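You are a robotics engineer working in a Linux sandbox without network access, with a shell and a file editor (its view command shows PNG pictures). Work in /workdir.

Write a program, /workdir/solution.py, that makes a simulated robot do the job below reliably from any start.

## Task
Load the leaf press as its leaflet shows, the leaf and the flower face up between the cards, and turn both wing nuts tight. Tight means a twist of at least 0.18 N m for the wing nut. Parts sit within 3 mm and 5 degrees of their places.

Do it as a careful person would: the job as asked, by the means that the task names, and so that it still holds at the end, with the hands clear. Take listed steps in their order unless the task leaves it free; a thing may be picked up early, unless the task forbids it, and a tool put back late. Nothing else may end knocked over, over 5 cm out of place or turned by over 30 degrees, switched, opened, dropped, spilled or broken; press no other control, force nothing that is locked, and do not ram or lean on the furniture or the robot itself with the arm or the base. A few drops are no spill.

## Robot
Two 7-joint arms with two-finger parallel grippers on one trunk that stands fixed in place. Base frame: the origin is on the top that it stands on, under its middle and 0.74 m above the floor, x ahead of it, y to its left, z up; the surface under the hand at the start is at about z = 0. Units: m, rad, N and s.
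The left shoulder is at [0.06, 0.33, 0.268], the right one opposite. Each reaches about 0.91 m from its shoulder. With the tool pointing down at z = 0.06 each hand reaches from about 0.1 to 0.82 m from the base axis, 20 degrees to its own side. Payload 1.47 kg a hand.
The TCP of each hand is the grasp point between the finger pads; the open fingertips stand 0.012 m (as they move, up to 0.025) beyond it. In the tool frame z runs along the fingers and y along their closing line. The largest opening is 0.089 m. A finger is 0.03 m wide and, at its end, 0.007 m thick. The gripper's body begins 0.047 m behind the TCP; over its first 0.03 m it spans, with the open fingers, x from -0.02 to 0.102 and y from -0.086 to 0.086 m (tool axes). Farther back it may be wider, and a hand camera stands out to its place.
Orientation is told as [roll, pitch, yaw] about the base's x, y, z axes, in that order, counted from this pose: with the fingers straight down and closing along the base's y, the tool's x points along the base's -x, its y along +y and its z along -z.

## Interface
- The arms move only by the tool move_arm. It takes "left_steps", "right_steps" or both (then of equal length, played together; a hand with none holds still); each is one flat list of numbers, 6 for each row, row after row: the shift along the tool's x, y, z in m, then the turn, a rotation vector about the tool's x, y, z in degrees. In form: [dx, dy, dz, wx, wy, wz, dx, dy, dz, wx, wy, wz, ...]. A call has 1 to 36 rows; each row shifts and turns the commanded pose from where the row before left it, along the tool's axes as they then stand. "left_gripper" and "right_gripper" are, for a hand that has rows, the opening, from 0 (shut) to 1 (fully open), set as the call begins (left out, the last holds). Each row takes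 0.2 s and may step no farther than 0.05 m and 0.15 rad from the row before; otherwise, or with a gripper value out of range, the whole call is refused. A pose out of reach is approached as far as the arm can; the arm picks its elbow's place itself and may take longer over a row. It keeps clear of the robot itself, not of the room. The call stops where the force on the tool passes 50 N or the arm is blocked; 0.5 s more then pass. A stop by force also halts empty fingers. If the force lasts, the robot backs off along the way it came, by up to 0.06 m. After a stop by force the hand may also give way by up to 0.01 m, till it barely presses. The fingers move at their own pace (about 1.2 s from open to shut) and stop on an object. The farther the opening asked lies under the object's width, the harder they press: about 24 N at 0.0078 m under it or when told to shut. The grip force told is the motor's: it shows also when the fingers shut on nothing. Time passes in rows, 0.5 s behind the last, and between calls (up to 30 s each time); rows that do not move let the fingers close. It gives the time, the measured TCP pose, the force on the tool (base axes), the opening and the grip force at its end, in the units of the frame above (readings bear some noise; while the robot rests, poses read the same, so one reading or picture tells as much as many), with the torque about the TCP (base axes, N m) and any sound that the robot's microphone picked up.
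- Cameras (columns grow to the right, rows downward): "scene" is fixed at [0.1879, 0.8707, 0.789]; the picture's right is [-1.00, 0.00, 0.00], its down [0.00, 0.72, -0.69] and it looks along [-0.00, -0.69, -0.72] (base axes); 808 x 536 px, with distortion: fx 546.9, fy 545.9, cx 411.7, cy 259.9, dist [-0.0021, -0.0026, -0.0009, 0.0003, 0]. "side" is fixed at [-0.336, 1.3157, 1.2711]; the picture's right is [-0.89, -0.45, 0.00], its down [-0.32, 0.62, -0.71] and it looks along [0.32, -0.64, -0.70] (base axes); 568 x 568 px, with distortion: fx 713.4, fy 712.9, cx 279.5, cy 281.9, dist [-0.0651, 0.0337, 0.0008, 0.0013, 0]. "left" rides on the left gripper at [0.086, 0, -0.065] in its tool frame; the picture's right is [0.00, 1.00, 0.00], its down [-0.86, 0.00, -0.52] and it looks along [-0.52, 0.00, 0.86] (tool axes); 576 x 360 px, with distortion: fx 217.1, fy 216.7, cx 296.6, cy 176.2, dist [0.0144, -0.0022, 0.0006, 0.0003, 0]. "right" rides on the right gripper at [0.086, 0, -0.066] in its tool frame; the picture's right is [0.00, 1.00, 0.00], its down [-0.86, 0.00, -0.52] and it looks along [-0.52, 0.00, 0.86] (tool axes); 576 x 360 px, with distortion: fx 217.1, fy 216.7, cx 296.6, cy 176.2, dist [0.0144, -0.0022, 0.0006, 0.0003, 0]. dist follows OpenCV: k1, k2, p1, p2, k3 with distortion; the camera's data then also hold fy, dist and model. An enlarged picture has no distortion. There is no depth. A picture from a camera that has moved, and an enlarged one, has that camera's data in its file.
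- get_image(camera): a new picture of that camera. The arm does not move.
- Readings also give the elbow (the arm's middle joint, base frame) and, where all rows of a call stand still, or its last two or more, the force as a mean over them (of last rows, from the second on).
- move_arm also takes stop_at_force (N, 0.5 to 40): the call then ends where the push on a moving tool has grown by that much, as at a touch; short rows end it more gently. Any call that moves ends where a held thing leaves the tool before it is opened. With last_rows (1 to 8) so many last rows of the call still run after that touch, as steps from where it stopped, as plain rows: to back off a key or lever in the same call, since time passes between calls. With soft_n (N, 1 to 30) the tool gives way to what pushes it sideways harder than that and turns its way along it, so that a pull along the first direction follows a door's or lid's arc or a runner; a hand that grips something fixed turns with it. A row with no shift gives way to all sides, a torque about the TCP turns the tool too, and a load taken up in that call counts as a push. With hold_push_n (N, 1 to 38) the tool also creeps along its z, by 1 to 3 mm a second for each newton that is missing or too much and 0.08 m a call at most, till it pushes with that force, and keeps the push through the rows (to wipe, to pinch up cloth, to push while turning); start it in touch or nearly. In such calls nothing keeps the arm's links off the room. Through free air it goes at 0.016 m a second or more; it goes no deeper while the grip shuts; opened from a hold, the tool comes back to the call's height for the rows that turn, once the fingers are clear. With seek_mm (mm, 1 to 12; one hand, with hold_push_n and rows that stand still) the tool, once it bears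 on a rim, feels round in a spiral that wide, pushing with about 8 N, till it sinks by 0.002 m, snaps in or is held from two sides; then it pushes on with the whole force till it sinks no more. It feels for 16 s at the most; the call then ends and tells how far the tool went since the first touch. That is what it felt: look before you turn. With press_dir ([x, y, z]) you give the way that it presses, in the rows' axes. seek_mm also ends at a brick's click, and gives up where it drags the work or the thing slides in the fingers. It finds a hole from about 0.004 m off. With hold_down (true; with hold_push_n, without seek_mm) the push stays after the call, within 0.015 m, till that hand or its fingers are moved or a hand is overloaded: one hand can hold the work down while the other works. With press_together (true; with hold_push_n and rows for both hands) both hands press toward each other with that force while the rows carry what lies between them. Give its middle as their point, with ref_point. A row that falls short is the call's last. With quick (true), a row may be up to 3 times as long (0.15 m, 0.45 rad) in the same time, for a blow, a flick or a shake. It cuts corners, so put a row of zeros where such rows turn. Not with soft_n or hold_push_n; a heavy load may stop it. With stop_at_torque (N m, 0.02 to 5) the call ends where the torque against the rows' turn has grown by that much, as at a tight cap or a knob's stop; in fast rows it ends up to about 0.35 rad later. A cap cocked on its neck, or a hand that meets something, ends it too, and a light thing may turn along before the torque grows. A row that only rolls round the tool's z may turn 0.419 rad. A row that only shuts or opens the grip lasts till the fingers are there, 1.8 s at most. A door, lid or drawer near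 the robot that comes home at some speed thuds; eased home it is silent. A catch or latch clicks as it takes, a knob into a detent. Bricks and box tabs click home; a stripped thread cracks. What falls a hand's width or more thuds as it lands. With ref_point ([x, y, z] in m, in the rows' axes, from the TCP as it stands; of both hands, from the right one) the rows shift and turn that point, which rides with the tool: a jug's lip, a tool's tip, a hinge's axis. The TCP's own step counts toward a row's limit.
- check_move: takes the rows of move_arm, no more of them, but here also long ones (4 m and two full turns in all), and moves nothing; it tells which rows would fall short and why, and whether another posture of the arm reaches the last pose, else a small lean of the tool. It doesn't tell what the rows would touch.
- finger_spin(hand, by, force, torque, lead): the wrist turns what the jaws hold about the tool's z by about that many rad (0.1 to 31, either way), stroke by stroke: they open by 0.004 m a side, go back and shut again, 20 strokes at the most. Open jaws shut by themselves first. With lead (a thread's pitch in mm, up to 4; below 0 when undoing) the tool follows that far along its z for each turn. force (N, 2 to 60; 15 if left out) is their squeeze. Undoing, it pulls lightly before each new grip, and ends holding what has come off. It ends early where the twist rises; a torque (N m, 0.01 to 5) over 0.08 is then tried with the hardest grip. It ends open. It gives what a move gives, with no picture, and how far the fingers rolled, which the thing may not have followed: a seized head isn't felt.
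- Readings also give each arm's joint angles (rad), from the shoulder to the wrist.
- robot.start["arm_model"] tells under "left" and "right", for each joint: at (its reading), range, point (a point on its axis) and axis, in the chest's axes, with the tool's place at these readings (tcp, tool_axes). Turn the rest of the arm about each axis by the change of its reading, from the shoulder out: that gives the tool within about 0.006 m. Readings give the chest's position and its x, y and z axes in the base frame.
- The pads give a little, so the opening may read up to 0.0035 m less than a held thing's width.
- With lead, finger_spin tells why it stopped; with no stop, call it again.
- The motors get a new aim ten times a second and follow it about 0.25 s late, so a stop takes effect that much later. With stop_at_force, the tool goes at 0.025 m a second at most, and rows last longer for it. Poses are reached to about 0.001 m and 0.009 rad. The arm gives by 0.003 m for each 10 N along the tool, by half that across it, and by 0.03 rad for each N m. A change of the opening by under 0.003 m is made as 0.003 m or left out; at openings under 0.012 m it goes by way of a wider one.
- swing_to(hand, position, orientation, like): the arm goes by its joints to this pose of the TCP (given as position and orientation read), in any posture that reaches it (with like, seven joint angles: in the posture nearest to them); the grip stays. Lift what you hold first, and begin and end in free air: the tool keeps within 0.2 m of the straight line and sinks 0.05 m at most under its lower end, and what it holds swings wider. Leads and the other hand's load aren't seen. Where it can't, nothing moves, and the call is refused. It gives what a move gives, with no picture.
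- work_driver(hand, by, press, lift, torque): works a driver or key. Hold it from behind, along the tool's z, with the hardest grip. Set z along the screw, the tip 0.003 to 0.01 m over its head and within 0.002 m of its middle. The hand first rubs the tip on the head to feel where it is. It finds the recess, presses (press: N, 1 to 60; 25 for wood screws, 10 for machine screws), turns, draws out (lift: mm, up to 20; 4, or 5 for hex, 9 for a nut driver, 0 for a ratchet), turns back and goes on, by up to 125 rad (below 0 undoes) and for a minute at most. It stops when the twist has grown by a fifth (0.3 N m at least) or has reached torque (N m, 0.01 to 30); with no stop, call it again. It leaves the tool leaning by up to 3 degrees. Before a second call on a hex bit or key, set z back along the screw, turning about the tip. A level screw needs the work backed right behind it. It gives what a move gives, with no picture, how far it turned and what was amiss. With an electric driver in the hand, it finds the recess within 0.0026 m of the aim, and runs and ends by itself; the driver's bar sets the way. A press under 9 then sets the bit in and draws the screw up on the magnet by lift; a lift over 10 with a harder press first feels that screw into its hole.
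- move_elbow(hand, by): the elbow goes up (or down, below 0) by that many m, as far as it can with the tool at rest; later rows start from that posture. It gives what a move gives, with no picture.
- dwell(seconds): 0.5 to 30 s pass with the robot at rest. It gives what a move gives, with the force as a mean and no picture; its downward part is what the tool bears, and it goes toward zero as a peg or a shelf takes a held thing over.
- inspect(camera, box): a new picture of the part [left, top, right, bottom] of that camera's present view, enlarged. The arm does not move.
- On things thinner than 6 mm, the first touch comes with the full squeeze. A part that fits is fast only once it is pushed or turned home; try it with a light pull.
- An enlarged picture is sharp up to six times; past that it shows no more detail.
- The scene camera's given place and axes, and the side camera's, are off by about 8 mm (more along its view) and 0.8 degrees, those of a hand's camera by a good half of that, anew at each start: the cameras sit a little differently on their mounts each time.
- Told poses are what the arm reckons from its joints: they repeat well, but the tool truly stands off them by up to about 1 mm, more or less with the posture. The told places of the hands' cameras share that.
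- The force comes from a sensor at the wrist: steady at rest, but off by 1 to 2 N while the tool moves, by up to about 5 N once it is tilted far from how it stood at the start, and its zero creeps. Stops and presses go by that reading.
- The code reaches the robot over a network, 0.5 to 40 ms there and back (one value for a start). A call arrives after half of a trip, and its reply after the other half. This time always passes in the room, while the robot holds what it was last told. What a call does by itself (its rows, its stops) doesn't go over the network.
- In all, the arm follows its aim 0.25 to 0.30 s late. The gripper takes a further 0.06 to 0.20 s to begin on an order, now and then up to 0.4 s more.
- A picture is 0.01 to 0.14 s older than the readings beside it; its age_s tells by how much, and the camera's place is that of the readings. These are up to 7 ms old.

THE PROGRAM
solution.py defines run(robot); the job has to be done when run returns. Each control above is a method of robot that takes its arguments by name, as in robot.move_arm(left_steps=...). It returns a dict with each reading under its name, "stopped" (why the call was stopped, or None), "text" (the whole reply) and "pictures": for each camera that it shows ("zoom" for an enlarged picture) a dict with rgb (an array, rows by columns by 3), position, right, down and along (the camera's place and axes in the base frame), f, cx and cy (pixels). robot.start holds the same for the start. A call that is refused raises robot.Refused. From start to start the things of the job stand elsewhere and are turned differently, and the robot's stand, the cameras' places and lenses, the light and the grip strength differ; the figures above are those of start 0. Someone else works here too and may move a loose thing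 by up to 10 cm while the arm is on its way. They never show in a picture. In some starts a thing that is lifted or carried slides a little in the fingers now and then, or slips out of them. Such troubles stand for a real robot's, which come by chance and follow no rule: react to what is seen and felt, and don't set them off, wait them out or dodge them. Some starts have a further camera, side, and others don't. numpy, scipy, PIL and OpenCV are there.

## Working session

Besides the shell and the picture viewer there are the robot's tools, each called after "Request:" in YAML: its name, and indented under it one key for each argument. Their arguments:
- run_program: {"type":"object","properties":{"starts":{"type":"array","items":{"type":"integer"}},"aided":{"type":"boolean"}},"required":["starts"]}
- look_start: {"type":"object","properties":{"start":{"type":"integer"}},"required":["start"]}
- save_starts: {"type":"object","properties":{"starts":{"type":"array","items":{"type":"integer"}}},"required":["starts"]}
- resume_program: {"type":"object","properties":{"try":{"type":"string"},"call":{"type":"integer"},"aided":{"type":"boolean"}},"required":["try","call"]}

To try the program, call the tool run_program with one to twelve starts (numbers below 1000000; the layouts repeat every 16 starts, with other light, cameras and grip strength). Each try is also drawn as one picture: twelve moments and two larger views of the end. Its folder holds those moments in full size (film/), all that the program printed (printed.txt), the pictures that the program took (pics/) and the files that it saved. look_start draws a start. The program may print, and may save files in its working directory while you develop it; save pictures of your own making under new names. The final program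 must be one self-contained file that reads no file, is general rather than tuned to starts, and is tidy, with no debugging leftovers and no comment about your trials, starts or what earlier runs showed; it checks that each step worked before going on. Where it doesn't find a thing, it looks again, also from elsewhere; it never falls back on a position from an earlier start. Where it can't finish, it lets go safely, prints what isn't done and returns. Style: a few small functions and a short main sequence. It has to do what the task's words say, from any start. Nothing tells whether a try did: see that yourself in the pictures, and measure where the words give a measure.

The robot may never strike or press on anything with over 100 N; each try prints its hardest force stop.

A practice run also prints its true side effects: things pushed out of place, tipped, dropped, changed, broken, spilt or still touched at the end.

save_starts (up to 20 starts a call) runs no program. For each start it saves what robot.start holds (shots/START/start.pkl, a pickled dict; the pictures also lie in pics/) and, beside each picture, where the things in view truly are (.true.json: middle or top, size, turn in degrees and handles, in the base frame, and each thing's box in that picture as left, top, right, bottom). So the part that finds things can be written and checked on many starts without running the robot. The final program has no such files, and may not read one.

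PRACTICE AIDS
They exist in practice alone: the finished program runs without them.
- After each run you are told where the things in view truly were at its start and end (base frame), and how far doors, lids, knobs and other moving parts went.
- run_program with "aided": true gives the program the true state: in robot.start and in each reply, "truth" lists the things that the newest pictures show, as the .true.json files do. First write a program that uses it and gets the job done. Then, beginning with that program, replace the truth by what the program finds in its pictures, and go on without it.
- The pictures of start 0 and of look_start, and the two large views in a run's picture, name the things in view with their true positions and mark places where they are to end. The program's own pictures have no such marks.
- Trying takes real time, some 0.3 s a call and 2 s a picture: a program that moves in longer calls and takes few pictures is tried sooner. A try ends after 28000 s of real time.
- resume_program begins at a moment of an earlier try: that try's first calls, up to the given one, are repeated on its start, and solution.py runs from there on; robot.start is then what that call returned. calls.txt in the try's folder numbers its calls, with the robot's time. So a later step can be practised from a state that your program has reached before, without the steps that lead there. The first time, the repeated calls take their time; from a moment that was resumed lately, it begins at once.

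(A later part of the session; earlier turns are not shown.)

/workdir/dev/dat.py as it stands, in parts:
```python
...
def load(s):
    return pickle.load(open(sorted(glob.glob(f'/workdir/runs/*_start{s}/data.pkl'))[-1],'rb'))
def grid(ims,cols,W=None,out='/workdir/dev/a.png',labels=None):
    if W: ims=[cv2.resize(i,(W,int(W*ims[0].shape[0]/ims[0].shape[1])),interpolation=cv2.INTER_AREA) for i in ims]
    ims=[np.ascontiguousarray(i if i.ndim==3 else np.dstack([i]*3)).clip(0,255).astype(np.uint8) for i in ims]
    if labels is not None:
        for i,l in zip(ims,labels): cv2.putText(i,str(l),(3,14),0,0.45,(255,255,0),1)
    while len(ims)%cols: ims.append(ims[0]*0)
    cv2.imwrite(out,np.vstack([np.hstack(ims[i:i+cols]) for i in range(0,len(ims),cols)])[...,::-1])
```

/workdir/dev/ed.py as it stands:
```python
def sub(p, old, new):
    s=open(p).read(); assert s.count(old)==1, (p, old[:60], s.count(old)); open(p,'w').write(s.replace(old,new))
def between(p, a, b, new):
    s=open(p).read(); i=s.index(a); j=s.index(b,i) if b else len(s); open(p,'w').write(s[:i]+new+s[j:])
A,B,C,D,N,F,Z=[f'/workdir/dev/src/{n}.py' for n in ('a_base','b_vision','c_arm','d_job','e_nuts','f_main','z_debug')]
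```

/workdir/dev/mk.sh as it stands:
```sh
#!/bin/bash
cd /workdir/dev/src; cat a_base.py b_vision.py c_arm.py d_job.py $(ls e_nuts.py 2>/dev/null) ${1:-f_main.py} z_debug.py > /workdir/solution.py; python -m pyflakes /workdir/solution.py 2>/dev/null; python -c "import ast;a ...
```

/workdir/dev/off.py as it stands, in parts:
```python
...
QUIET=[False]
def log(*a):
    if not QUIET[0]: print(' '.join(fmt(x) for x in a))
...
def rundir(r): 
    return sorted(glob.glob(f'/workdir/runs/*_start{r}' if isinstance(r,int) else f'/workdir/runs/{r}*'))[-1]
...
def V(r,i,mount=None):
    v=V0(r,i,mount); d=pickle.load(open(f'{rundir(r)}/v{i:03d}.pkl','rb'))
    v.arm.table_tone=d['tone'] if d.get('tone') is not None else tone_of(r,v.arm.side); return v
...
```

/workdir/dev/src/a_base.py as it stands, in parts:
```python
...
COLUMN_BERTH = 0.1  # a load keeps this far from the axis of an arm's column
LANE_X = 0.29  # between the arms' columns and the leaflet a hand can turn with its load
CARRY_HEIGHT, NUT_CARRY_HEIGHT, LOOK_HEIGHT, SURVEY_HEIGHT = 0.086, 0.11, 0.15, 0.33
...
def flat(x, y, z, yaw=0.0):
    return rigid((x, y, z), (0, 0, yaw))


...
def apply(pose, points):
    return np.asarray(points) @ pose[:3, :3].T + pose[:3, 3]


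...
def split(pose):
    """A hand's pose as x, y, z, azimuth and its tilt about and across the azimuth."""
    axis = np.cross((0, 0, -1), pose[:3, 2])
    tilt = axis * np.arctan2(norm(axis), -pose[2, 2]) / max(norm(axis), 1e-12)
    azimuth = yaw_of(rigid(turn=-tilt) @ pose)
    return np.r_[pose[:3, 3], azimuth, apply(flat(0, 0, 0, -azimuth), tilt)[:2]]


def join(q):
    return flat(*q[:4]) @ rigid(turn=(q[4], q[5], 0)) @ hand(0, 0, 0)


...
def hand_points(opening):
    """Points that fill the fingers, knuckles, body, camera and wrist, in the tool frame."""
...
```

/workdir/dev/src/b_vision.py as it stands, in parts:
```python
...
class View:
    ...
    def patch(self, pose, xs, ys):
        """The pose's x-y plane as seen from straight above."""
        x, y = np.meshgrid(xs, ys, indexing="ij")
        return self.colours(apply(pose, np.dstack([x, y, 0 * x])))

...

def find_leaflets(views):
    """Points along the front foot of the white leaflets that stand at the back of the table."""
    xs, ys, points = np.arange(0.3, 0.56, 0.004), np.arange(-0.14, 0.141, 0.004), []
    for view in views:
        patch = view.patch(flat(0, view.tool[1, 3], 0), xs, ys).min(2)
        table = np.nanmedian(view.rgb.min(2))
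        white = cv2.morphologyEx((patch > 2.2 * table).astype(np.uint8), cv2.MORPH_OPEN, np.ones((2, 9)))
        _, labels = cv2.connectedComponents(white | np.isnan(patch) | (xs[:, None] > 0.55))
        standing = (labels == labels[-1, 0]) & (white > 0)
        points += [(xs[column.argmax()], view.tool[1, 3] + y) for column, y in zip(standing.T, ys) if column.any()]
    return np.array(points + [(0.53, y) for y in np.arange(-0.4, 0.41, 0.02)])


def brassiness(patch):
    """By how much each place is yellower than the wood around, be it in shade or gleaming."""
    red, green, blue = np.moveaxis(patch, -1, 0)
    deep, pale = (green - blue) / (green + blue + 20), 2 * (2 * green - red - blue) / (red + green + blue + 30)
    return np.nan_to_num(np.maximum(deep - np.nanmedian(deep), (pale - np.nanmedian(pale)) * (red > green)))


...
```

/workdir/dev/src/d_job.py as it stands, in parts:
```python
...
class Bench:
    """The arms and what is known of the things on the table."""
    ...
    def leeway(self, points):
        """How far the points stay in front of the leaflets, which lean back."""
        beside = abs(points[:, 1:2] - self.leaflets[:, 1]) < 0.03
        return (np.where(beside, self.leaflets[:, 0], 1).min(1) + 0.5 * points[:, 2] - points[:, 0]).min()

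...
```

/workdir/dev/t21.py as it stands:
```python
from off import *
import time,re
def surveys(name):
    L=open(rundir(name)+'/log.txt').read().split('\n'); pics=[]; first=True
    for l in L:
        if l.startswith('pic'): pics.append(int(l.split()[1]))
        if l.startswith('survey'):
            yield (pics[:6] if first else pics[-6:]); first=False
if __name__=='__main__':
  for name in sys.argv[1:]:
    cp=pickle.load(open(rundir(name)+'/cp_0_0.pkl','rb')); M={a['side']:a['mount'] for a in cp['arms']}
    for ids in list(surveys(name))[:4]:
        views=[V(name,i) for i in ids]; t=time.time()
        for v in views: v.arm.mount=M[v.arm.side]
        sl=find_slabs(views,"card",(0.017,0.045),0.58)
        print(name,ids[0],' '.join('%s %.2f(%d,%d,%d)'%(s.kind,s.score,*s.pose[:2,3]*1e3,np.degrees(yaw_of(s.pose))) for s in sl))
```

```bash
cd /workdir && sed -n 130,320p dev/src/d_job.py; cat dev/off.py; ls runs | tail -30
```

```text
    for arm in bench.arms:
        if not arm.calibrated:
            calibrate(bench, arm, find_slabs(views, "card", (0.017,), 0.75))
    find_press(bench, views)
    if not bench.slots:
        bench.leaflets = find_leaflets(views)
    list_things(bench, views)
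    if not bench.slots:
        bench.slots = [flat(*thing.pose[:2, 3], REST_TOP, yaw_of(thing.pose)) for thing in bench.things
                       if thing.kind not in ("board", "nut")]
        sideways = [thing.pose[1, 3] for thing in bench.things + [bench.press]]
        for arm in bench.arms:
            arm.lane_span = (min(sideways) + 0.1, max(sideways) - 0.1)
    log('survey',' '.join('%s %.2f(%d,%d,%d)'%(s.kind,getattr(s,'score',0),*s.pose[:2,3]*1e3,np.degrees(yaw_of(s.pose))) for s in bench.things+[bench.press]))


def find_press(bench, views):
    """Find the bare base, or the top layer near to where the press stood. If it is hidden, it has not moved."""
    kind = (["base"] + bench.stack)[-1]
    slabs = [slab for slab in find_slabs(views, kind, (bench.stack_top,), 0.75) if is_kind(slab, kind)
             and (bench.press is None or apart(slab.pose, bench.press.pose) < 0.12)]
    if slabs:
        pose = flat(*slabs[0].pose[:2, 3], SIZE["base"][2], yaw_of(slabs[0].pose))
        bench.press = Thing("base", facing(pose, bench.press.pose[:3, 0] if bench.stack else (1, 0, 0)))
    elif bench.press is None:
        raise Mishap("the press base was not seen")


def list_things(bench, views):
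    """List the layers and nuts that are still wanted. Later on the layers may lie aslant or on one another."""
    wanted, slabs = Counter(ORDER[len(bench.stack):]), []
    if not bench.slots:
        slabs = find_slabs(views, "card", (0.017,), 0.75)
    elif wanted:
        low, high = bench.arms[0].lane_span
        slabs = [slab for slab in find_slabs(views, "card", (0.017, 0.045), 0.58) if low - 0.22 < slab.pose[1, 3] < high + 0.22]
    nuts = [nut for nut in find_nuts(views, bench.press, bench.stack_top)
            if abs(nut.pose[1, 3] - bench.press.pose[1, 3]) < 0.33 and not any(covers(slab, nut.pose, 0.005) for slab in slabs)]
    nuts += [thing for thing in bench.things if thing.kind == "nut" and thing.pose[2, 3] > 0.03 and not wanted
             and all(apart(thing.pose, nut.pose) > 0.022 for nut in nuts)]
    bench.things = [thing for thing in slabs + nuts if bench.leeway(thing.pose[None, :3, 3]) > 0]
    bench.things = [slab for kind, count in wanted.items() for slab in bench.loose(kind)[:count]] + bench.loose("nut")


def calibrate(bench, arm, slabs):
    """Find how the hand's camera truly sits, by looking at a card or blotter from all sides."""
    slabs = [slab for slab in slabs if slab.kind in ("card", "leaf", "flower")][:5]
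    if not slabs:
        raise Mishap("no card was seen")
    slab = min(slabs, key=lambda slab: abs(arm.radius(slab.pose) - 0.42) + 0.1 * (slab.kind != "card"))
    pose = flat(*slab.pose[:2, 3], REST_TOP + SIZE[slab.kind][2], yaw_of(slab.pose))
    bench.use(arm)
    views = []
    poses = [pose @ hand(0, 0, 0, turn) @ flat(-back, 0, -height) for turn in np.arange(4) * PI / 2
             for back, height in (((0, 0.08), (0.01, 0.16)) if round(turn / PI * 2) % 2 == 0 else ((0.06, 0.13),))]
    for goal in sorted(poses, key=lambda goal: round(arm.twist(goal), 1)):
        if abs(arm.twist(goal)) < 2.85 and arm.reaches(goal):
            arm.travel(goal)
            views.append(arm.look(pose, SLAB_VIEW))
    if len(views) < 3:
        raise Mishap("the card cannot be seen from enough sides")
    arm.mount, arm.calibrated = solve_mount(views, Thing(slab.kind, pose)), True


def persist(bench, what, step, *arguments):
    """Repeat a step until it reports that it is done; after a mishap let go, and look over the table again."""
    look_again = False
    for _ in range(TRIES):
        try:
            if look_again:
                let_go(bench)
                survey(bench)
            look_again = False
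            if step(bench, *arguments):
                log('DONE',what,bench.arms[0].state['t'],bench.arms[1].state['t'])
                checkpoint(bench)
                return
        except Mishap as mishap:
            print(f"{what}: {str(mishap)[:90]}") if "L" not in what and "N" not in what else None; log("MISHAP",what,mishap)
            look_again = True
    raise Unfinished(what)


def let_go(bench):
    """Put back what a hand still holds, and lift the hands clear."""
    for arm in bench.arms:
        origin, arm.taken_from = arm.taken_from, None
        if origin is not None and arm.holds():
            put_down(arm, origin)
        elif not arm.parked:
            if arm.read("gripper_force") > 4:
                arm.ease()
                arm.grip(arm.read("grip_width") + 0.008)
            arm.retreat()


# ---------------------------------------------------------------- taking and putting

def take(arm, goal, width, spare, margin=0.012, probe=0.0, slack=0.004, graze=False):
    """Bring the open fingers down to the goal and close them on something of this width, give or take the slack.
    They may stop short of the goal by the spare distance, on what it lies on, and they probe for that deeper.
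    To graze, they stay in touch with it as they close."""
    arm.grip(min(width + margin, FULL_OPENING))
    approach = goal[:3, 2]
    arm.go(rigid(-0.07 * approach) @ goal)
    if arm.feel(0.035 * approach, 6, 0.004):
        raise Mishap("something is in the hand's way")
    arm.settle(rigid(-0.035 * approach) @ goal)
    growth = fingertip(width) - fingertip(width + margin)
    deeper = growth + probe if probe else 0
    short = arm.feel((0.035 + deeper) * approach)
    if short > deeper + spare:
        raise Mishap("the fingers came down on something")
    if not (graze and short):
        back = max(growth - 0.0004, 0.001) if short else 0
        arm.go(rigid(-max(back, deeper - short) * approach) @ arm.aim)
    with suppress(Mishap):
        arm.grip(max(width - slack - 0.002, 0))
    arm.follow([arm.aim])
    log('took',arm.read('grip_width'),width,arm.read('gripper_force'),short,deeper,arm.read('contact_force'))
    if not arm.holds() or abs(arm.read("grip_width") - width) > slack:
        raise Mishap("the fingers did not close on the part")
    arm.taken_from = arm.pose()


def carry(arm, goal):
    """Take the load to the goal: a nut over all the rest, a layer over the studs, the base just off the table."""
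    width = arm.read("grip_width")
    arm.travel(goal, NUT_CARRY_HEIGHT if width < 0.04 else CARRY_HEIGHT if width < 0.065 else 0)
    if not arm.holds():
        raise Mishap("the part slipped out")


def release(arm):
    arm.taken_from = None
    arm.grip(arm.read("grip_width") + 0.012)
    arm.rise(max(CARRY_HEIGHT - arm.aim[2, 3], 0.04))


def put_down(arm, goal):
    """Carry the load over the goal, lower it until it is there or touches, and let go."""
    carry(arm, flat(0, 0, 0.03) @ goal)
    arm.feel((0, 0, -0.03), 4)
    release(arm)


def span(kind, grasp):
    """The slab's width between the fingers."""
    return abs(grasp[1:3, 1]) @ SIZE[kind][1:]


def edge_grasp(kind, offset, azimuth, lean, slant):
    """The hand's pose in a slab's frame, with the fingers on its long edges and the slab aslant between them."""
    _, width, thickness = SIZE[kind]
    depth = GRIP_DEPTH + (width * abs(np.sin(slant)) - thickness * np.cos(slant)) / 2
    tips = rigid((offset, 0, -thickness / 2), (-slant, 0, 0)) @ hand(0, 0, -depth, azimuth, lean)
    return tips @ flat(0, 0, -fingertip(span(kind, tips)))


def slab_grasps(bench, slab, pose):
    """(cost, hand pose to take it, hand pose to lay it down) in the slab's frame, for the ways in which the
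    fingers find room to take a slab that lies at the pose."""
    roll = np.arcsin(pose[2, 1])
    leans = (0, 0.26, -0.26) + ((0.52, -0.45) if SIZE[slab.kind][2] > 0.01 else ())
    slants = [np.copysign(slant, roll) for slant in (0, 0.15, 0.3, 0.42) if 0 <= abs(roll) - slant < 0.65]
    if 0.03 < abs(roll) < 0.46:
        slants.append(roll)
    for offset, azimuth, lean, slant in product(np.linspace(-0.09, 0.09, 13), (0, PI), leans, slants):
        grasp = edge_grasp(slab.kind, offset, azimuth, lean, slant)
        width = span(slab.kind, grasp)
        clash = bench.clash(apply(pose @ grasp, np.r_[hand_points(width), hand_points(width + 0.012)]), slab)
        bite = GRIP_DEPTH - clash - 0.02 * abs(roll - slant)
        if bite > 0.001:
            cost = 0.15 * abs(offset) + 0.03 * abs(lean) + 0.2 * slant ** 2 + 12 * max(0.003 - bite, 0)
            raised = flat(0, 0, max(clash, 0)) @ pose @ grasp
            yield (cost + bench.crowding(raised, width + 0.012, slab), grasp,
                   edge_grasp(slab.kind, offset, azimuth, lean, 0))


def is_plain(grasp):
    return abs(grasp[0, 3]) < 1e-6 and grasp[2, 2] < -0.9999


def lookout(goal):
    """Where the hand stands to look at what it will take at the goal."""
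    return goal @ flat(0, 0, -0.11)


def sight_slab(bench, arm, slab, goal):
    """Measure the slab's pose from above the goal and from a little to the side of that."""
    arm.travel(lookout(goal))
import sys,glob,pickle,types,numpy as np,cv2
sys.path.insert(0,'/workdir/dev')
src=''.join(open(f'/workdir/dev/src/{n}.py').read() for n in ('a_base','b_vision','c_arm','d_job'))
try: src+=open('/workdir/dev/src/e_nuts.py').read()
except FileNotFoundError: pass
np.set_printoptions(precision=4,suppress=True,linewidth=200)
def fmt(a):
    if isinstance(a,(float,np.floating)): return '%.4g'%a
    if isinstance(a,(list,tuple)): return '['+' '.join(fmt(x) for x in a)+']'
    return str(a)
QUIET=[False]
def log(*a):
    if not QUIET[0]: print(' '.join(fmt(x) for x in a))
exec(compile(src,'src','exec'))
from dat import grid
def rundir(r): 
    return sorted(glob.glob(f'/workdir/runs/*_start{r}' if isinstance(r,int) else f'/workdir/runs/{r}*'))[-1]
def mkview(d,mount=None):
    v=View.__new__(View); v.rgb=d['rgb'].astype(np.float32); v.focal=d['f']; v.centre=np.array(d['c']); v.tool=d['tool']
    v.arm=types.SimpleNamespace(mount=d['mount'] if mount is None else mount,side=d['side']); v.truth=d.get('truth',[]); return v
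z=open('/workdir/dev/src/z_debug.py').read(); exec(z[z.index('def VERSUS'):z.index('def keep')])
import functools
def V0(r,i,mount=None):
    return mkview(pickle.load(open(f'{rundir(r)}/v{i:03d}.pkl','rb')),mount)
@functools.lru_cache(None)
def tone_of(r,side):
    return table_tone([V0(r,i+3*(side=='right')) for i in range(3)])
def V(r,i,mount=None):
    v=V0(r,i,mount); d=pickle.load(open(f'{rundir(r)}/v{i:03d}.pkl','rb'))
    v.arm.table_tone=d['tone'] if d.get('tone') is not None else tone_of(r,v.arm.side); return v
def pix(v,pts):
    s=apply(inv(v.camera),pts); return v.focal*s[...,:2]/s[...,2:]+v.centre
def draw(v,pose,size,im=None,col=(255,0,0)):
    im=v.rgb.astype(np.uint8).copy() if im is None else im
    p=pix(v,apply(pose,[(a*size[0]/2,b*size[1]/2,0) for a,b in((1,1),(1,-1),(-1,-1),(-1,1))]))
    cv2.polylines(im,[np.round(p*16).astype(np.int32)],True,col,1,cv2.LINE_AA,4); return im
MOUNTS=pickle.load(open('/workdir/dev/mounts.pkl','rb'))
def oldview(p,s,cal=True):
    m=inv(p['tool'])@camera_pose(p)
    return mkview(dict(rgb=p['rgb'],f=p['f'],c=(p['cx'],p['cy']),tool=p['tool'],mount=m@MOUNTS[s,p['side']] if cal else m,side=p['side']))
def truths(d):
    seen={}
    for k,l in d.items():
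        for p in (sum(l,[]) if k=='cal' else l):
            for t in p['truth']: seen[t['name'],round(t['centre'][0],2),round(t['centre'][1],2)]=t
    return list(seen.values())
NAMES={'press base':'base','corrugated card':'card','leaf blotter':'leaf','flower blotter':'flower','top board':'board','wing nut':'nut'}
if __name__=='__main__':
    r=sys.argv[1]; r=int(r) if r.isdigit() and (len(r)!=3 or r[0]!='0') else r
    ids=[]
    for a in sys.argv[3:]:
        lo,_,hi=a.partition('-'); ids+=range(int(lo),int(hi or lo)+1)
    cols=int(sys.argv[2]); grid([V(r,i).rgb for i in ids],cols,min(1500//cols,760),labels=ids)
042_start89
042_start91
042_start92
043_start107
043_start93
043_start94
044_start107
044_start93
044_start94
045_start112
045_start113
045_start114
045_start115
045_start116
045_start117
045_start118
045_start119
046_start113
047_start113
048_start113
049_start113
050_start113
051_start106
051_start107
051_start111
051_start94
052_start94
053_start94
054_start94
055_start94
```

```bash
cd /workdir/dev && cat > t40.py <<'E'
from off import *
QUIET[0]=True
from t21 import surveys
import os
out=[]
for d in sorted(glob.glob('/workdir/runs/0[2345]*_start*')):
    r=d.split('/')[-1]
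    try: cp=pickle.load(open(d+'/cp_0_0.pkl','rb')); ids=next(surveys(r))
    except Exception as e: continue
    M={a['side']:a['mount'] for a in cp['arms']}
    views=[V(r,i) for i in ids]
    for v in views: v.arm.mount=M[v.arm.side]
    T={t['name']+str(np.round(t['centre'],2)):t for v in views for t in v.truth if 'leaflet' in t['name']}
    out.append((r,ids,M,list(T.values())))
    print(r,[(t['name'],t['centre'],t['size'],t['yaw']) for t in T.values()])
pickle.dump(out,open('leaflets.pkl','wb'))
E
python t40.py | cut -c1-260
```

```text
020_start1 []
020_start9 []
029_start32 []
029_start34 []
029_start36 []
029_start37 []
029_start38 []
029_start42 []
030_start48 []
030_start50 []
030_start52 []
030_start53 []
030_start54 []
030_start58 []
031_start65 []
031_start67 []
031_start69 []
031_start70 []
038_start70 [('leaf press leaflet', [0.588, 0.156, 0.133], [0.42, 0.193, 0.265], -99.0), ('airlock leaflet', [0.62, -0.59, 0.133], [0.42, 0.193, 0.265], -90.0)]
038_start72 [('leaf press leaflet', [0.567, 0.026, 0.133], [0.42, 0.193, 0.265], -93.0)]
038_start75 [('leaf press leaflet', [0.556, -0.135, 0.133], [0.42, 0.193, 0.265], -85.0), ('airlock leaflet', [0.57, -0.74, 0.133], [0.42, 0.193, 0.265], -90.0)]
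039_start72 [('leaf press leaflet', [0.567, 0.026, 0.133], [0.42, 0.193, 0.265], -93.0)]
039_start73 [('leaf press leaflet', [0.602, 0.13, 0.133], [0.42, 0.193, 0.265], -81.0), ('airlock leaflet', [0.621, -0.49, 0.133], [0.42, 0.193, 0.265], -90.0)]
039_start76 [('leaf press leaflet', [0.546, -0.193, 0.133], [0.42, 0.193, 0.265], -85.0)]
039_start77 [('leaf press leaflet', [0.578, -0.136, 0.133], [0.42, 0.193, 0.265], -85.0)]
040_start72 [('leaf press leaflet', [0.567, 0.026, 0.133], [0.42, 0.193, 0.265], -93.0)]
040_start73 [('leaf press leaflet', [0.602, 0.13, 0.133], [0.42, 0.193, 0.265], -81.0), ('airlock leaflet', [0.621, -0.49, 0.133], [0.42, 0.193, 0.265], -90.0)]
040_start76 [('leaf press leaflet', [0.546, -0.193, 0.133], [0.42, 0.193, 0.265], -85.0)]
040_start77 [('leaf press leaflet', [0.578, -0.136, 0.133], [0.42, 0.193, 0.265], -85.0)]
042_start88 [('leaf press leaflet', [0.567, 0.026, 0.133], [0.42, 0.193, 0.265], -93.0), ('airlock leaflet', [0.62, -0.69, 0.133], [0.42, 0.193, 0.265], -90.0)]
042_start89 [('leaf press leaflet', [0.602, 0.13, 0.133], [0.42, 0.193, 0.265], -81.0), ('airlock leaflet', [0.621, -0.49, 0.133], [0.42, 0.193, 0.265], -90.0)]
042_start91 [('leaf press leaflet', [0.556, -0.135, 0.133], [0.42, 0.193, 0.265], -85.0), ('airlock leaflet', [0.57, -0.74, 0.133], [0.42, 0.193, 0.265], -90.0)]
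042_start92 [('leaf press leaflet', [0.546, -0.193, 0.133], [0.42, 0.193, 0.265], -85.0)]
043_start107 [('leaf press leaflet', [0.556, -0.135, 0.133], [0.42, 0.193, 0.265], -85.0), ('drying safe leaflet', [0.571, 0.9, 0.133], [0.42, 0.193, 0.265], -90.0), ('airlock leaflet', [0.57, -0.74, 0.133], [0.42, 0.193, 0.265], -90.0)]
043_start94 [('leaf press leaflet', [0.587, 0.146, 0.133], [0.42, 0.193, 0.265], -80.0), ('airlock leaflet', [0.62, -0.59, 0.133], [0.42, 0.193, 0.265], -90.0)]
044_start107 [('leaf press leaflet', [0.556, -0.135, 0.133], [0.42, 0.193, 0.265], -85.0), ('drying safe leaflet', [0.571, 0.9, 0.133], [0.42, 0.193, 0.265], -90.0), ('airlock leaflet', [0.57, -0.74, 0.133], [0.42, 0.193, 0.265], -90.0)]
044_start93 [('leaf press leaflet', [0.578, -0.136, 0.133], [0.42, 0.193, 0.265], -85.0)]
044_start94 [('leaf press leaflet', [0.587, 0.146, 0.133], [0.42, 0.193, 0.265], -80.0), ('airlock leaflet', [0.62, -0.59, 0.133], [0.42, 0.193, 0.265], -90.0)]
045_start112 []
045_start113 []
045_start114 []
045_start115 []
045_start116 []
045_start117 []
045_start118 []
045_start119 []
051_start106 [('leaf press leaflet', [0.531, -0.091, 0.133], [0.42, 0.193, 0.265], -87.0), ('airlock leaflet', [0.571, -0.84, 0.133], [0.42, 0.193, 0.265], -90.0)]
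051_start107 [('leaf press leaflet', [0.556, -0.135, 0.133], [0.42, 0.193, 0.265], -85.0), ('drying safe leaflet', [0.571, 0.9, 0.133], [0.42, 0.193, 0.265], -90.0), ('airlock leaflet', [0.57, -0.74, 0.133], [0.42, 0.193, 0.265], -90.0)]
051_start111 [('leaf press leaflet', [0.612, 0.117, 0.133], [0.42, 0.193, 0.265], -93.0), ('airlock leaflet', [0.621, -0.59, 0.133], [0.42, 0.193, 0.265], -90.0)]
051_start94 [('leaf press leaflet', [0.587, 0.146, 0.133], [0.42, 0.193, 0.265], -80.0), ('airlock leaflet', [0.62, -0.59, 0.133], [0.42, 0.193, 0.265], -90.0)]
```

```bash
cd /workdir/dev && ls ../shots | head -50 | tr '\n' ' '; cat > t41.py <<'E'
from off import *
import json
QUIET[0]=True
D=pickle.load(open('leaflets.pkl','rb'))
# truth per layout
TR={}
for f in glob.glob('/workdir/shots/*/pics/*.true.json')+glob.glob('/workdir/shots/*/*.true.json'):
    s=int(f.split('/')[3]); j=json.load(open(f)); j=j if isinstance(j,list) else j.get('things',j.get('truth'))
    for t in j:
        if t['name']=='leaf press leaflet': TR[s%16]=t
pickle.dump(TR,open('leaf_tr.pkl','wb'))
for k in sorted(TR): print(k,TR[k]['centre'],TR[k]['yaw'])
ims=[]
for r,ids,M,T in D:
    if r not in('051_start107','051_start106','045_start113','045_start116','042_start92'): continue
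    for i in ids:
        v=V(r,i); v.arm.mount=M[v.arm.side]
        xs, ys = np.arange(0.3, 0.62, 0.002), np.arange(-0.14, 0.141, 0.002)
        p=np.nan_to_num(v.patch(flat(0, v.tool[1, 3], 0), xs, ys))[::-1,::-1]
        ims.append(p.astype(np.uint8))
grid(ims,6,240)
E
python t41.py
```

```text
0 1 10 11 12 13 14 15 2 3 4 5 6 7 8 9 0 [0.608, 0.136, 0.133] -94.0
1 [0.558, -0.059, 0.133] -92.0
2 [0.565, -0.06, 0.133] -93.0
3 [0.511, 0.035, 0.133] -91.0
4 [0.614, 0.232, 0.133] -94.0
5 [0.598, -0.205, 0.133] -88.0
6 [0.588, 0.156, 0.133] -99.0
7 [0.602, 0.039, 0.133] -94.0
8 [0.567, 0.026, 0.133] -93.0
9 [0.602, 0.13, 0.133] -81.0
10 [0.531, -0.092, 0.133] -87.0
11 [0.556, -0.135, 0.133] -85.0
12 [0.546, -0.193, 0.133] -85.0
13 [0.579, -0.136, 0.133] -85.0
14 [0.587, 0.146, 0.133] -80.0
15 [0.612, 0.117, 0.133] -93.0
```

View /workdir/dev/a.png

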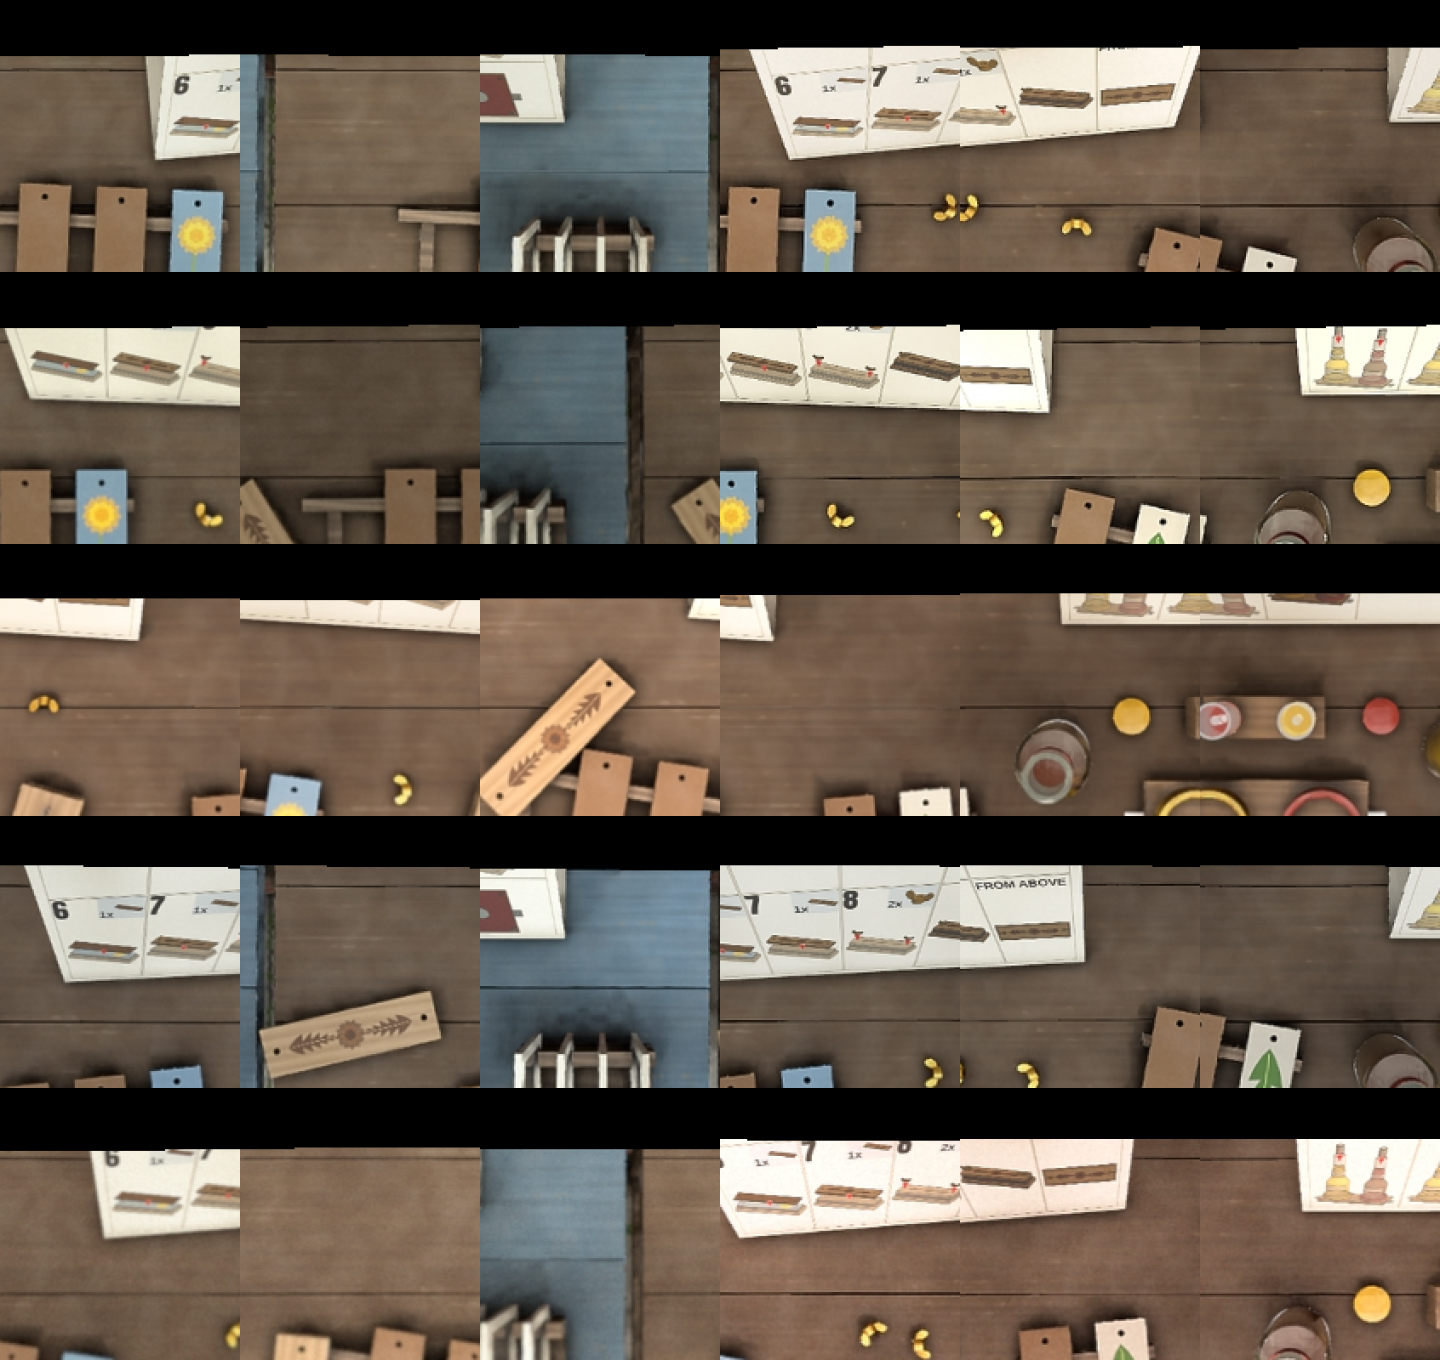

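```bash
cd /workdir/dev && cat > e6.py <<'E'
from ed import *
between(B,'def find_leaflets','def brassiness','''def find_leaflets(views):
    """Points along the front foot of the white leaflets that stand at the back of the table."""
    xs, ys, points = np.arange(0.3, 0.56, 0.004), np.arange(-0.14, 0.141, 0.004), []
    for view in views:
        patch = view.patch(flat(0, view.tool[1, 3], 0), xs, ys).min(2)
        white = patch > 2.2 * np.nanmedian(view.rgb.min(2))
        _, labels = cv2.connectedComponents((white | np.isnan(patch) | (xs[:, None] > 0.55)).astype(np.uint8))
        standing = cv2.morphologyEx((white & (labels == labels[-1, 0])).astype(np.uint8), cv2.MORPH_OPEN, np.ones((1, 5)))
        points += [(xs[column.argmax()], view.tool[1, 3] + y) for column, y in zip(standing.T, ys) if column.any()]
    return np.array(points + [(0.53, y) for y in np.arange(-0.4, 0.41, 0.02)])


''')
E
python e6.py; cat > t42.py <<'E'
from off import *
QUIET[0]=True
D=pickle.load(open('leaflets.pkl','rb')); TR=pickle.load(open('leaf_tr.pkl','rb'))
for r,ids,M,T in D:
    s=int(r.split('start')[1]); t=TR[s%16]
    views=[V(r,i) for i in ids]
    for v in views: v.arm.mount=M[v.arm.side]
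    P=find_leaflets(views)
    L=flat(*t['centre'][:2],0,np.radians(t['yaw']))  # x along width
    foot=apply(L,[(a,-0.0965,0) for a in np.linspace(-0.2,0.2,21)])
    det=np.where(abs(foot[:,1:2]-P[:,1])<0.006,P[:,0],1).min(1)
    e=(det-foot[:,0])*1e3
    other=P[(P[:,0]<0.46)&(abs(P[:,1]-t['centre'][1])>0.23)]
    print(r,'foot %.3f'%foot[:,0].min(),'err min %.0f med %.0f max %.0f'%(e.min(),np.median(e),e.max()),len(other), other[other[:,0].argmin()] if len(other) else '')
E
python t42.py
```

```text
020_start1 foot 0.455 err min -1 med 2 max 5 0 
020_start9 foot 0.475 err min -8 med 3 max 6 0 
029_start32 foot 0.498 err min 0 med 2 max 4 0 
029_start34 foot 0.458 err min 0 med 2 max 4 0 
029_start36 foot 0.504 err min 0 med 3 max 7 0 
029_start37 foot 0.495 err min 2 med 4 max 6 0 
029_start38 foot 0.461 err min -2 med 1 max 7 0 
029_start42 foot 0.424 err min 0 med 2 max 4 0 
030_start48 foot 0.498 err min 1 med 3 max 5 0 
030_start50 foot 0.458 err min -1 med 2 max 4 0 
030_start52 foot 0.504 err min 1 med 3 max 8 0 
030_start53 foot 0.495 err min 1 med 3 max 5 0 
030_start54 foot 0.461 err min 1 med 4 max 10 0 
030_start58 foot 0.424 err min 1 med 3 max 5 0 
031_start65 foot 0.455 err min 0 med 3 max 5 0 
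031_start67 foot 0.411 err min 1 med 3 max 5 0 
031_start69 foot 0.495 err min 1 med 3 max 9 0 
031_start70 foot 0.461 err min -2 med 1 max 4 0 
038_start70 foot 0.461 err min -1 med 2 max 4 0 
038_start72 foot 0.460 err min -1 med 2 max 7 0 
038_start75 foot 0.442 err min -2 med 3 max 7 0 
039_start72 foot 0.460 err min 0 med 2 max 4 0 
039_start73 foot 0.475 err min -8 med 3 max 5 0 
039_start76 foot 0.432 err min 0 med 3 max 9 0 
039_start77 foot 0.465 err min -1 med 2 max 5 0 
040_start72 foot 0.460 err min 0 med 2 max 8 0 
040_start73 foot 0.475 err min -8 med 3 max 5 0 
040_start76 foot 0.432 err min -0 med 3 max 7 0 
040_start77 foot 0.465 err min -1 med 2 max 5 0 
042_start88 foot 0.460 err min 1 med 3 max 8 0 
042_start89 foot 0.475 err min -8 med 3 max 5 0 
042_start91 foot 0.442 err min -0 med 3 max 7 0 
042_start92 foot 0.432 err min 0 med 3 max 9 0 
043_start107 foot 0.442 err min -1 med 3 max 7 0 
043_start94 foot 0.457 err min -0 med 3 max 7 0 
044_start107 foot 0.442 err min -1 med 2 max 7 0 
044_start93 foot 0.465 err min -0 med 2 max 5 0 
044_start94 foot 0.457 err min -1 med 3 max 7 0 
045_start112 foot 0.498 err min 0 med 3 max 5 0 
045_start113 foot 0.455 err min 0 med 3 max 5 0 
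045_start114 foot 0.458 err min 1 med 4 max 6 0 
045_start115 foot 0.411 err min 1 med 3 max 7 0 
045_start116 foot 0.504 err min 0 med 3 max 5 0 
045_start117 foot 0.495 err min 1 med 3 max 6 0 
045_start118 foot 0.461 err min -4 med -0 max 3 0 
045_start119 foot 0.492 err min 2 med 4 max 6 0 
051_start106 foot 0.424 err min 1 med 3 max 5 0 
051_start107 foot 0.442 err min -0 med 3 max 7 0 
051_start111 foot 0.505 err min 1 med 4 max 7 0 
051_start94 foot 0.457 err min -0 med 3 max 7 0 
```

```bash
cd /workdir/dev && python - <<'E'
from ed import *
sub(D,'.min(1) + 0.5 * points[:, 2] - points[:, 0]).min()','.min(1) + LEAFLET_LEAN * points[:, 2] - points[:, 0]).min()')
sub(A,'LANE_X = 0.29','LEAFLET_LEAN = 0.68  # a leaflet\'s face goes back by this share of its height\nLANE_X = 0.29')
E
cat > t43.py <<'E'
from off import *
import re
QUIET[0]=True
D=pickle.load(open('leaflets.pkl','rb'))
for r,ids,M,T in D:
    views=[V(r,i) for i in ids]
    for v in views: v.arm.mount=M[v.arm.side]
    b=Bench.__new__(Bench); b.leaflets=find_leaflets(views)
    res=[]
    for l in open(rundir(r)+'/log.txt'):
        m=re.match(r'choose (.*) (left|right) \S+ \[(.*)\]',l)
        if m:
            q=np.array(m.group(3).split(),float)
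            if len(q)==6: res.append((round(b.leeway(apply(join(q),hand_points(0.05)))*1e3),m.group(1),np.round(q[:4],2).tolist()))
    print(r,sorted(res)[:2])
E
python t43.py
```

```text
020_start1 [(135, 'take layer 4', [0.29, 0.07, 0.03, 0.0]), (139, 'take layer 5', [0.29, 0.16, 0.03, 0.0])]
020_start9 [(170, 'take layer 4', [0.26, 0.3, 0.03, 0.16]), (217, 'take layer 5', [0.25, 0.38, 0.03, 0.16])]
029_start32 [(59, 'stand a nut up', [0.42, 0.15, 0.03, 1.98]), (103, 'stand a nut up', [0.37, 0.02, 0.03, -2.44])]
029_start34 [(67, 'stand a nut up', [0.38, -0.14, 0.03, -3.12]), (91, 'stand a nut up', [0.34, -0.09, 0.03, -1.37])]
029_start36 [(154, 'stand a nut up', [0.33, 0.26, 0.03, 1.61]), (211, 'take a nut on its stud', [0.32, 0.15, 0.08, 2.75])]
029_start37 [(121, 'take layer 1', [0.34, -0.33, 0.03, -0.26]), (345, 'check layer 1', [0.19, -0.17, 0.15, -0.37])]
029_start38 [(26, 'stand a nut up', [0.42, 0.1, 0.03, -2.48]), (74, 'stand a nut up', [0.35, -0.05, 0.03, -1.89])]
029_start42 [(173, 'take layer 1', [0.21, 0.15, 0.03, 0.1]), (224, 'shift the base', [0.16, -0.18, 0.03, 0.16])]
030_start48 [(59, 'stand a nut up', [0.42, 0.15, 0.03, 1.98]), (106, 'stand a nut up', [0.37, 0.02, 0.03, -2.43])]
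030_start50 [(68, 'stand a nut up', [0.38, -0.14, 0.03, -3.13]), (93, 'stand a nut up', [0.34, -0.09, 0.03, -1.38])]
030_start52 [(80, 'stand a nut up', [0.42, 0.14, 0.03, 3.14]), (144, 'look at a nut', [0.38, 0.09, 0.1, 0.79])]
030_start53 [(123, 'take layer 1', [0.34, -0.33, 0.03, -0.26]), (150, 'take layer 2', [0.32, -0.41, 0.03, -0.26])]
030_start54 [(29, 'stand a nut up', [0.42, 0.09, 0.03, -2.49]), (39, 'look at a nut', [0.45, 0.02, 0.1, 2.36])]
030_start58 [(86, 'stand a nut up', [0.32, -0.14, 0.03, 1.61]), (101, 'stand a nut up', [0.31, -0.23, 0.03, 2.1])]
031_start65 [(135, 'shift the flower', [0.29, -0.12, 0.02, -1.47]), (135, 'take layer 4', [0.29, -0.12, 0.02, 1.67])]
031_start67 [(77, 'shift the card', [0.31, -0.22, 0.02, -1.41]), (77, 'take layer 1', [0.31, -0.22, 0.02, 1.73])]
031_start69 [(118, 'take layer 2', [0.35, -0.42, 0.03, -0.26]), (123, 'take layer 1', [0.34, -0.33, 0.03, -0.26])]
031_start70 [(115, 'shift the card', [0.29, 0.01, 0.03, 0.12]), (115, 'take layer 1', [0.29, 0.01, 0.03, 0.12])]
038_start70 [(-10, 'shift the card', [0.47, 0.12, 0.02, 3.13]), (-10, 'take layer 3', [0.47, 0.12, 0.02, 3.13])]
038_start72 [(157, 'shift the card', [0.26, -0.07, 0.03, 0.83]), (157, 'shift the card', [0.26, -0.05, 0.03, 0.83])]
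038_start75 [(70, 'take layer 2', [0.34, -0.2, 0.03, -0.73]), (116, 'shift the leaf', [0.3, -0.16, 0.03, -0.73])]
039_start72 []
039_start73 []
039_start76 []
039_start77 []
040_start72 [(86, 'shift the card', [0.35, 0.02, 0.02, 0.85]), (86, 'take layer 5', [0.35, 0.02, 0.02, 0.85])]
040_start73 [(54, 'shift the flower', [0.38, 0.21, 0.02, -0.05]), (54, 'take layer 4', [0.38, 0.21, 0.02, -0.05])]
040_start76 [(-1, 'shift the flower', [0.38, -0.1, 0.02, -0.05]), (-1, 'take layer 4', [0.38, -0.1, 0.02, -0.05])]
040_start77 [(5, 'shift the card', [0.42, -0.15, 0.02, -0.16]), (31, 'take layer 1', [0.39, -0.14, 0.02, -0.16])]
042_start88 [(-1, 'stand a nut up', [0.43, -0.13, 0.03, -1.02]), (94, 'take layer 6', [0.45, 0.47, 0.03, 0.01])]
042_start89 [(81, 'set a nut on', [0.41, 0.07, 0.04, -1.41]), (127, 'stand a nut up', [0.35, 0.08, 0.03, 1.14])]
042_start91 [(108, 'stand a nut up', [0.32, -0.16, 0.03, -1.43]), (172, 'look at a nut', [0.32, -0.12, 0.1, 3.14])]
042_start92 [(33, 'stand a nut up', [0.38, -0.16, 0.03, 0.95]), (60, 'stand a nut up', [0.35, -0.3, 0.03, -0.08])]
043_start107 [(83, 'shift the card', [0.33, -0.03, 0.02, 1.49]), (83, 'take layer 1', [0.33, -0.03, 0.02, 1.49])]
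043_start94 [(245, 'take layer 1', [0.24, -0.13, 0.03, -0.21]), (282, 'check layer 1', [0.27, 0.05, 0.15, 1.54])]
044_start107 [(72, 'take layer 2', [0.34, 0.05, 0.03, -0.56]), (87, 'take nut 1', [0.32, -0.09, 0.03, -0.09])]
044_start93 [(37, 'take nut 1', [0.4, -0.02, 0.03, 1.75]), (130, 'take nut 1', [0.32, -0.18, 0.03, -2.28])]
044_start94 [(79, 'take layer 3', [0.34, 0.31, 0.03, 0.0]), (85, 'take layer 4', [0.34, 0.23, 0.03, 0.0])]
045_start112 [(59, 'take nut 2', [0.42, 0.15, 0.03, 1.97]), (106, 'take nut 1', [0.37, 0.02, 0.03, -2.43])]
045_start113 [(73, 'take nut 1', [0.34, -0.06, 0.03, -0.61]), (106, 'take nut 2', [0.32, -0.19, 0.03, 2.17])]
045_start114 [(68, 'take nut 2', [0.38, -0.14, 0.03, -3.12]), (92, 'take nut 1', [0.34, -0.09, 0.03, -1.37])]
045_start115 [(0, 'take nut 2', [0.37, -0.12, 0.03, -0.69]), (80, 'take nut 1', [0.3, -0.1, 0.03, 0.82])]
045_start116 [(83, 'take nut 2', [0.42, 0.14, 0.03, 3.13]), (144, 'look at a nut', [0.38, 0.09, 0.1, 0.79])]
045_start117 [(53, 'take nut 2', [0.41, -0.15, 0.03, -1.37]), (88, 'take nut 1', [0.36, -0.22, 0.03, 0.3])]
045_start118 [(25, 'take nut 2', [0.42, 0.09, 0.03, -2.48]), (57, 'look at a nut', [0.42, 0.03, 0.1, 1.57])]
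045_start119 [(82, 'take layer 6', [0.39, 0.42, 0.04, -0.4]), (82, 'take nut 2', [0.39, -0.0, 0.03, 0.82])]
051_start106 [(-83, 'look at a nut', [0.55, -0.26, 0.1, -0.79]), (90, 'take nut 1', [0.32, -0.14, 0.03, 1.6])]
051_start107 [(90, 'take nut 1', [0.34, -0.09, 0.03, -2.43]), (103, 'take nut 1', [0.33, -0.08, 0.04, -0.94])]
051_start111 [(80, 'take nut 2', [0.41, 0.12, 0.04, 0.89]), (143, 'take layer 4', [0.33, 0.22, 0.03, -0.05])]
051_start94 [(79, 'take layer 3', [0.34, 0.31, 0.03, 0.0]), (81, 'take nut 2', [0.39, 0.01, 0.03, 0.83])]
```

```bash
cd /workdir && dev/mk.sh && cp -r dev/src dev/src_056
```

```text
(no output)
```

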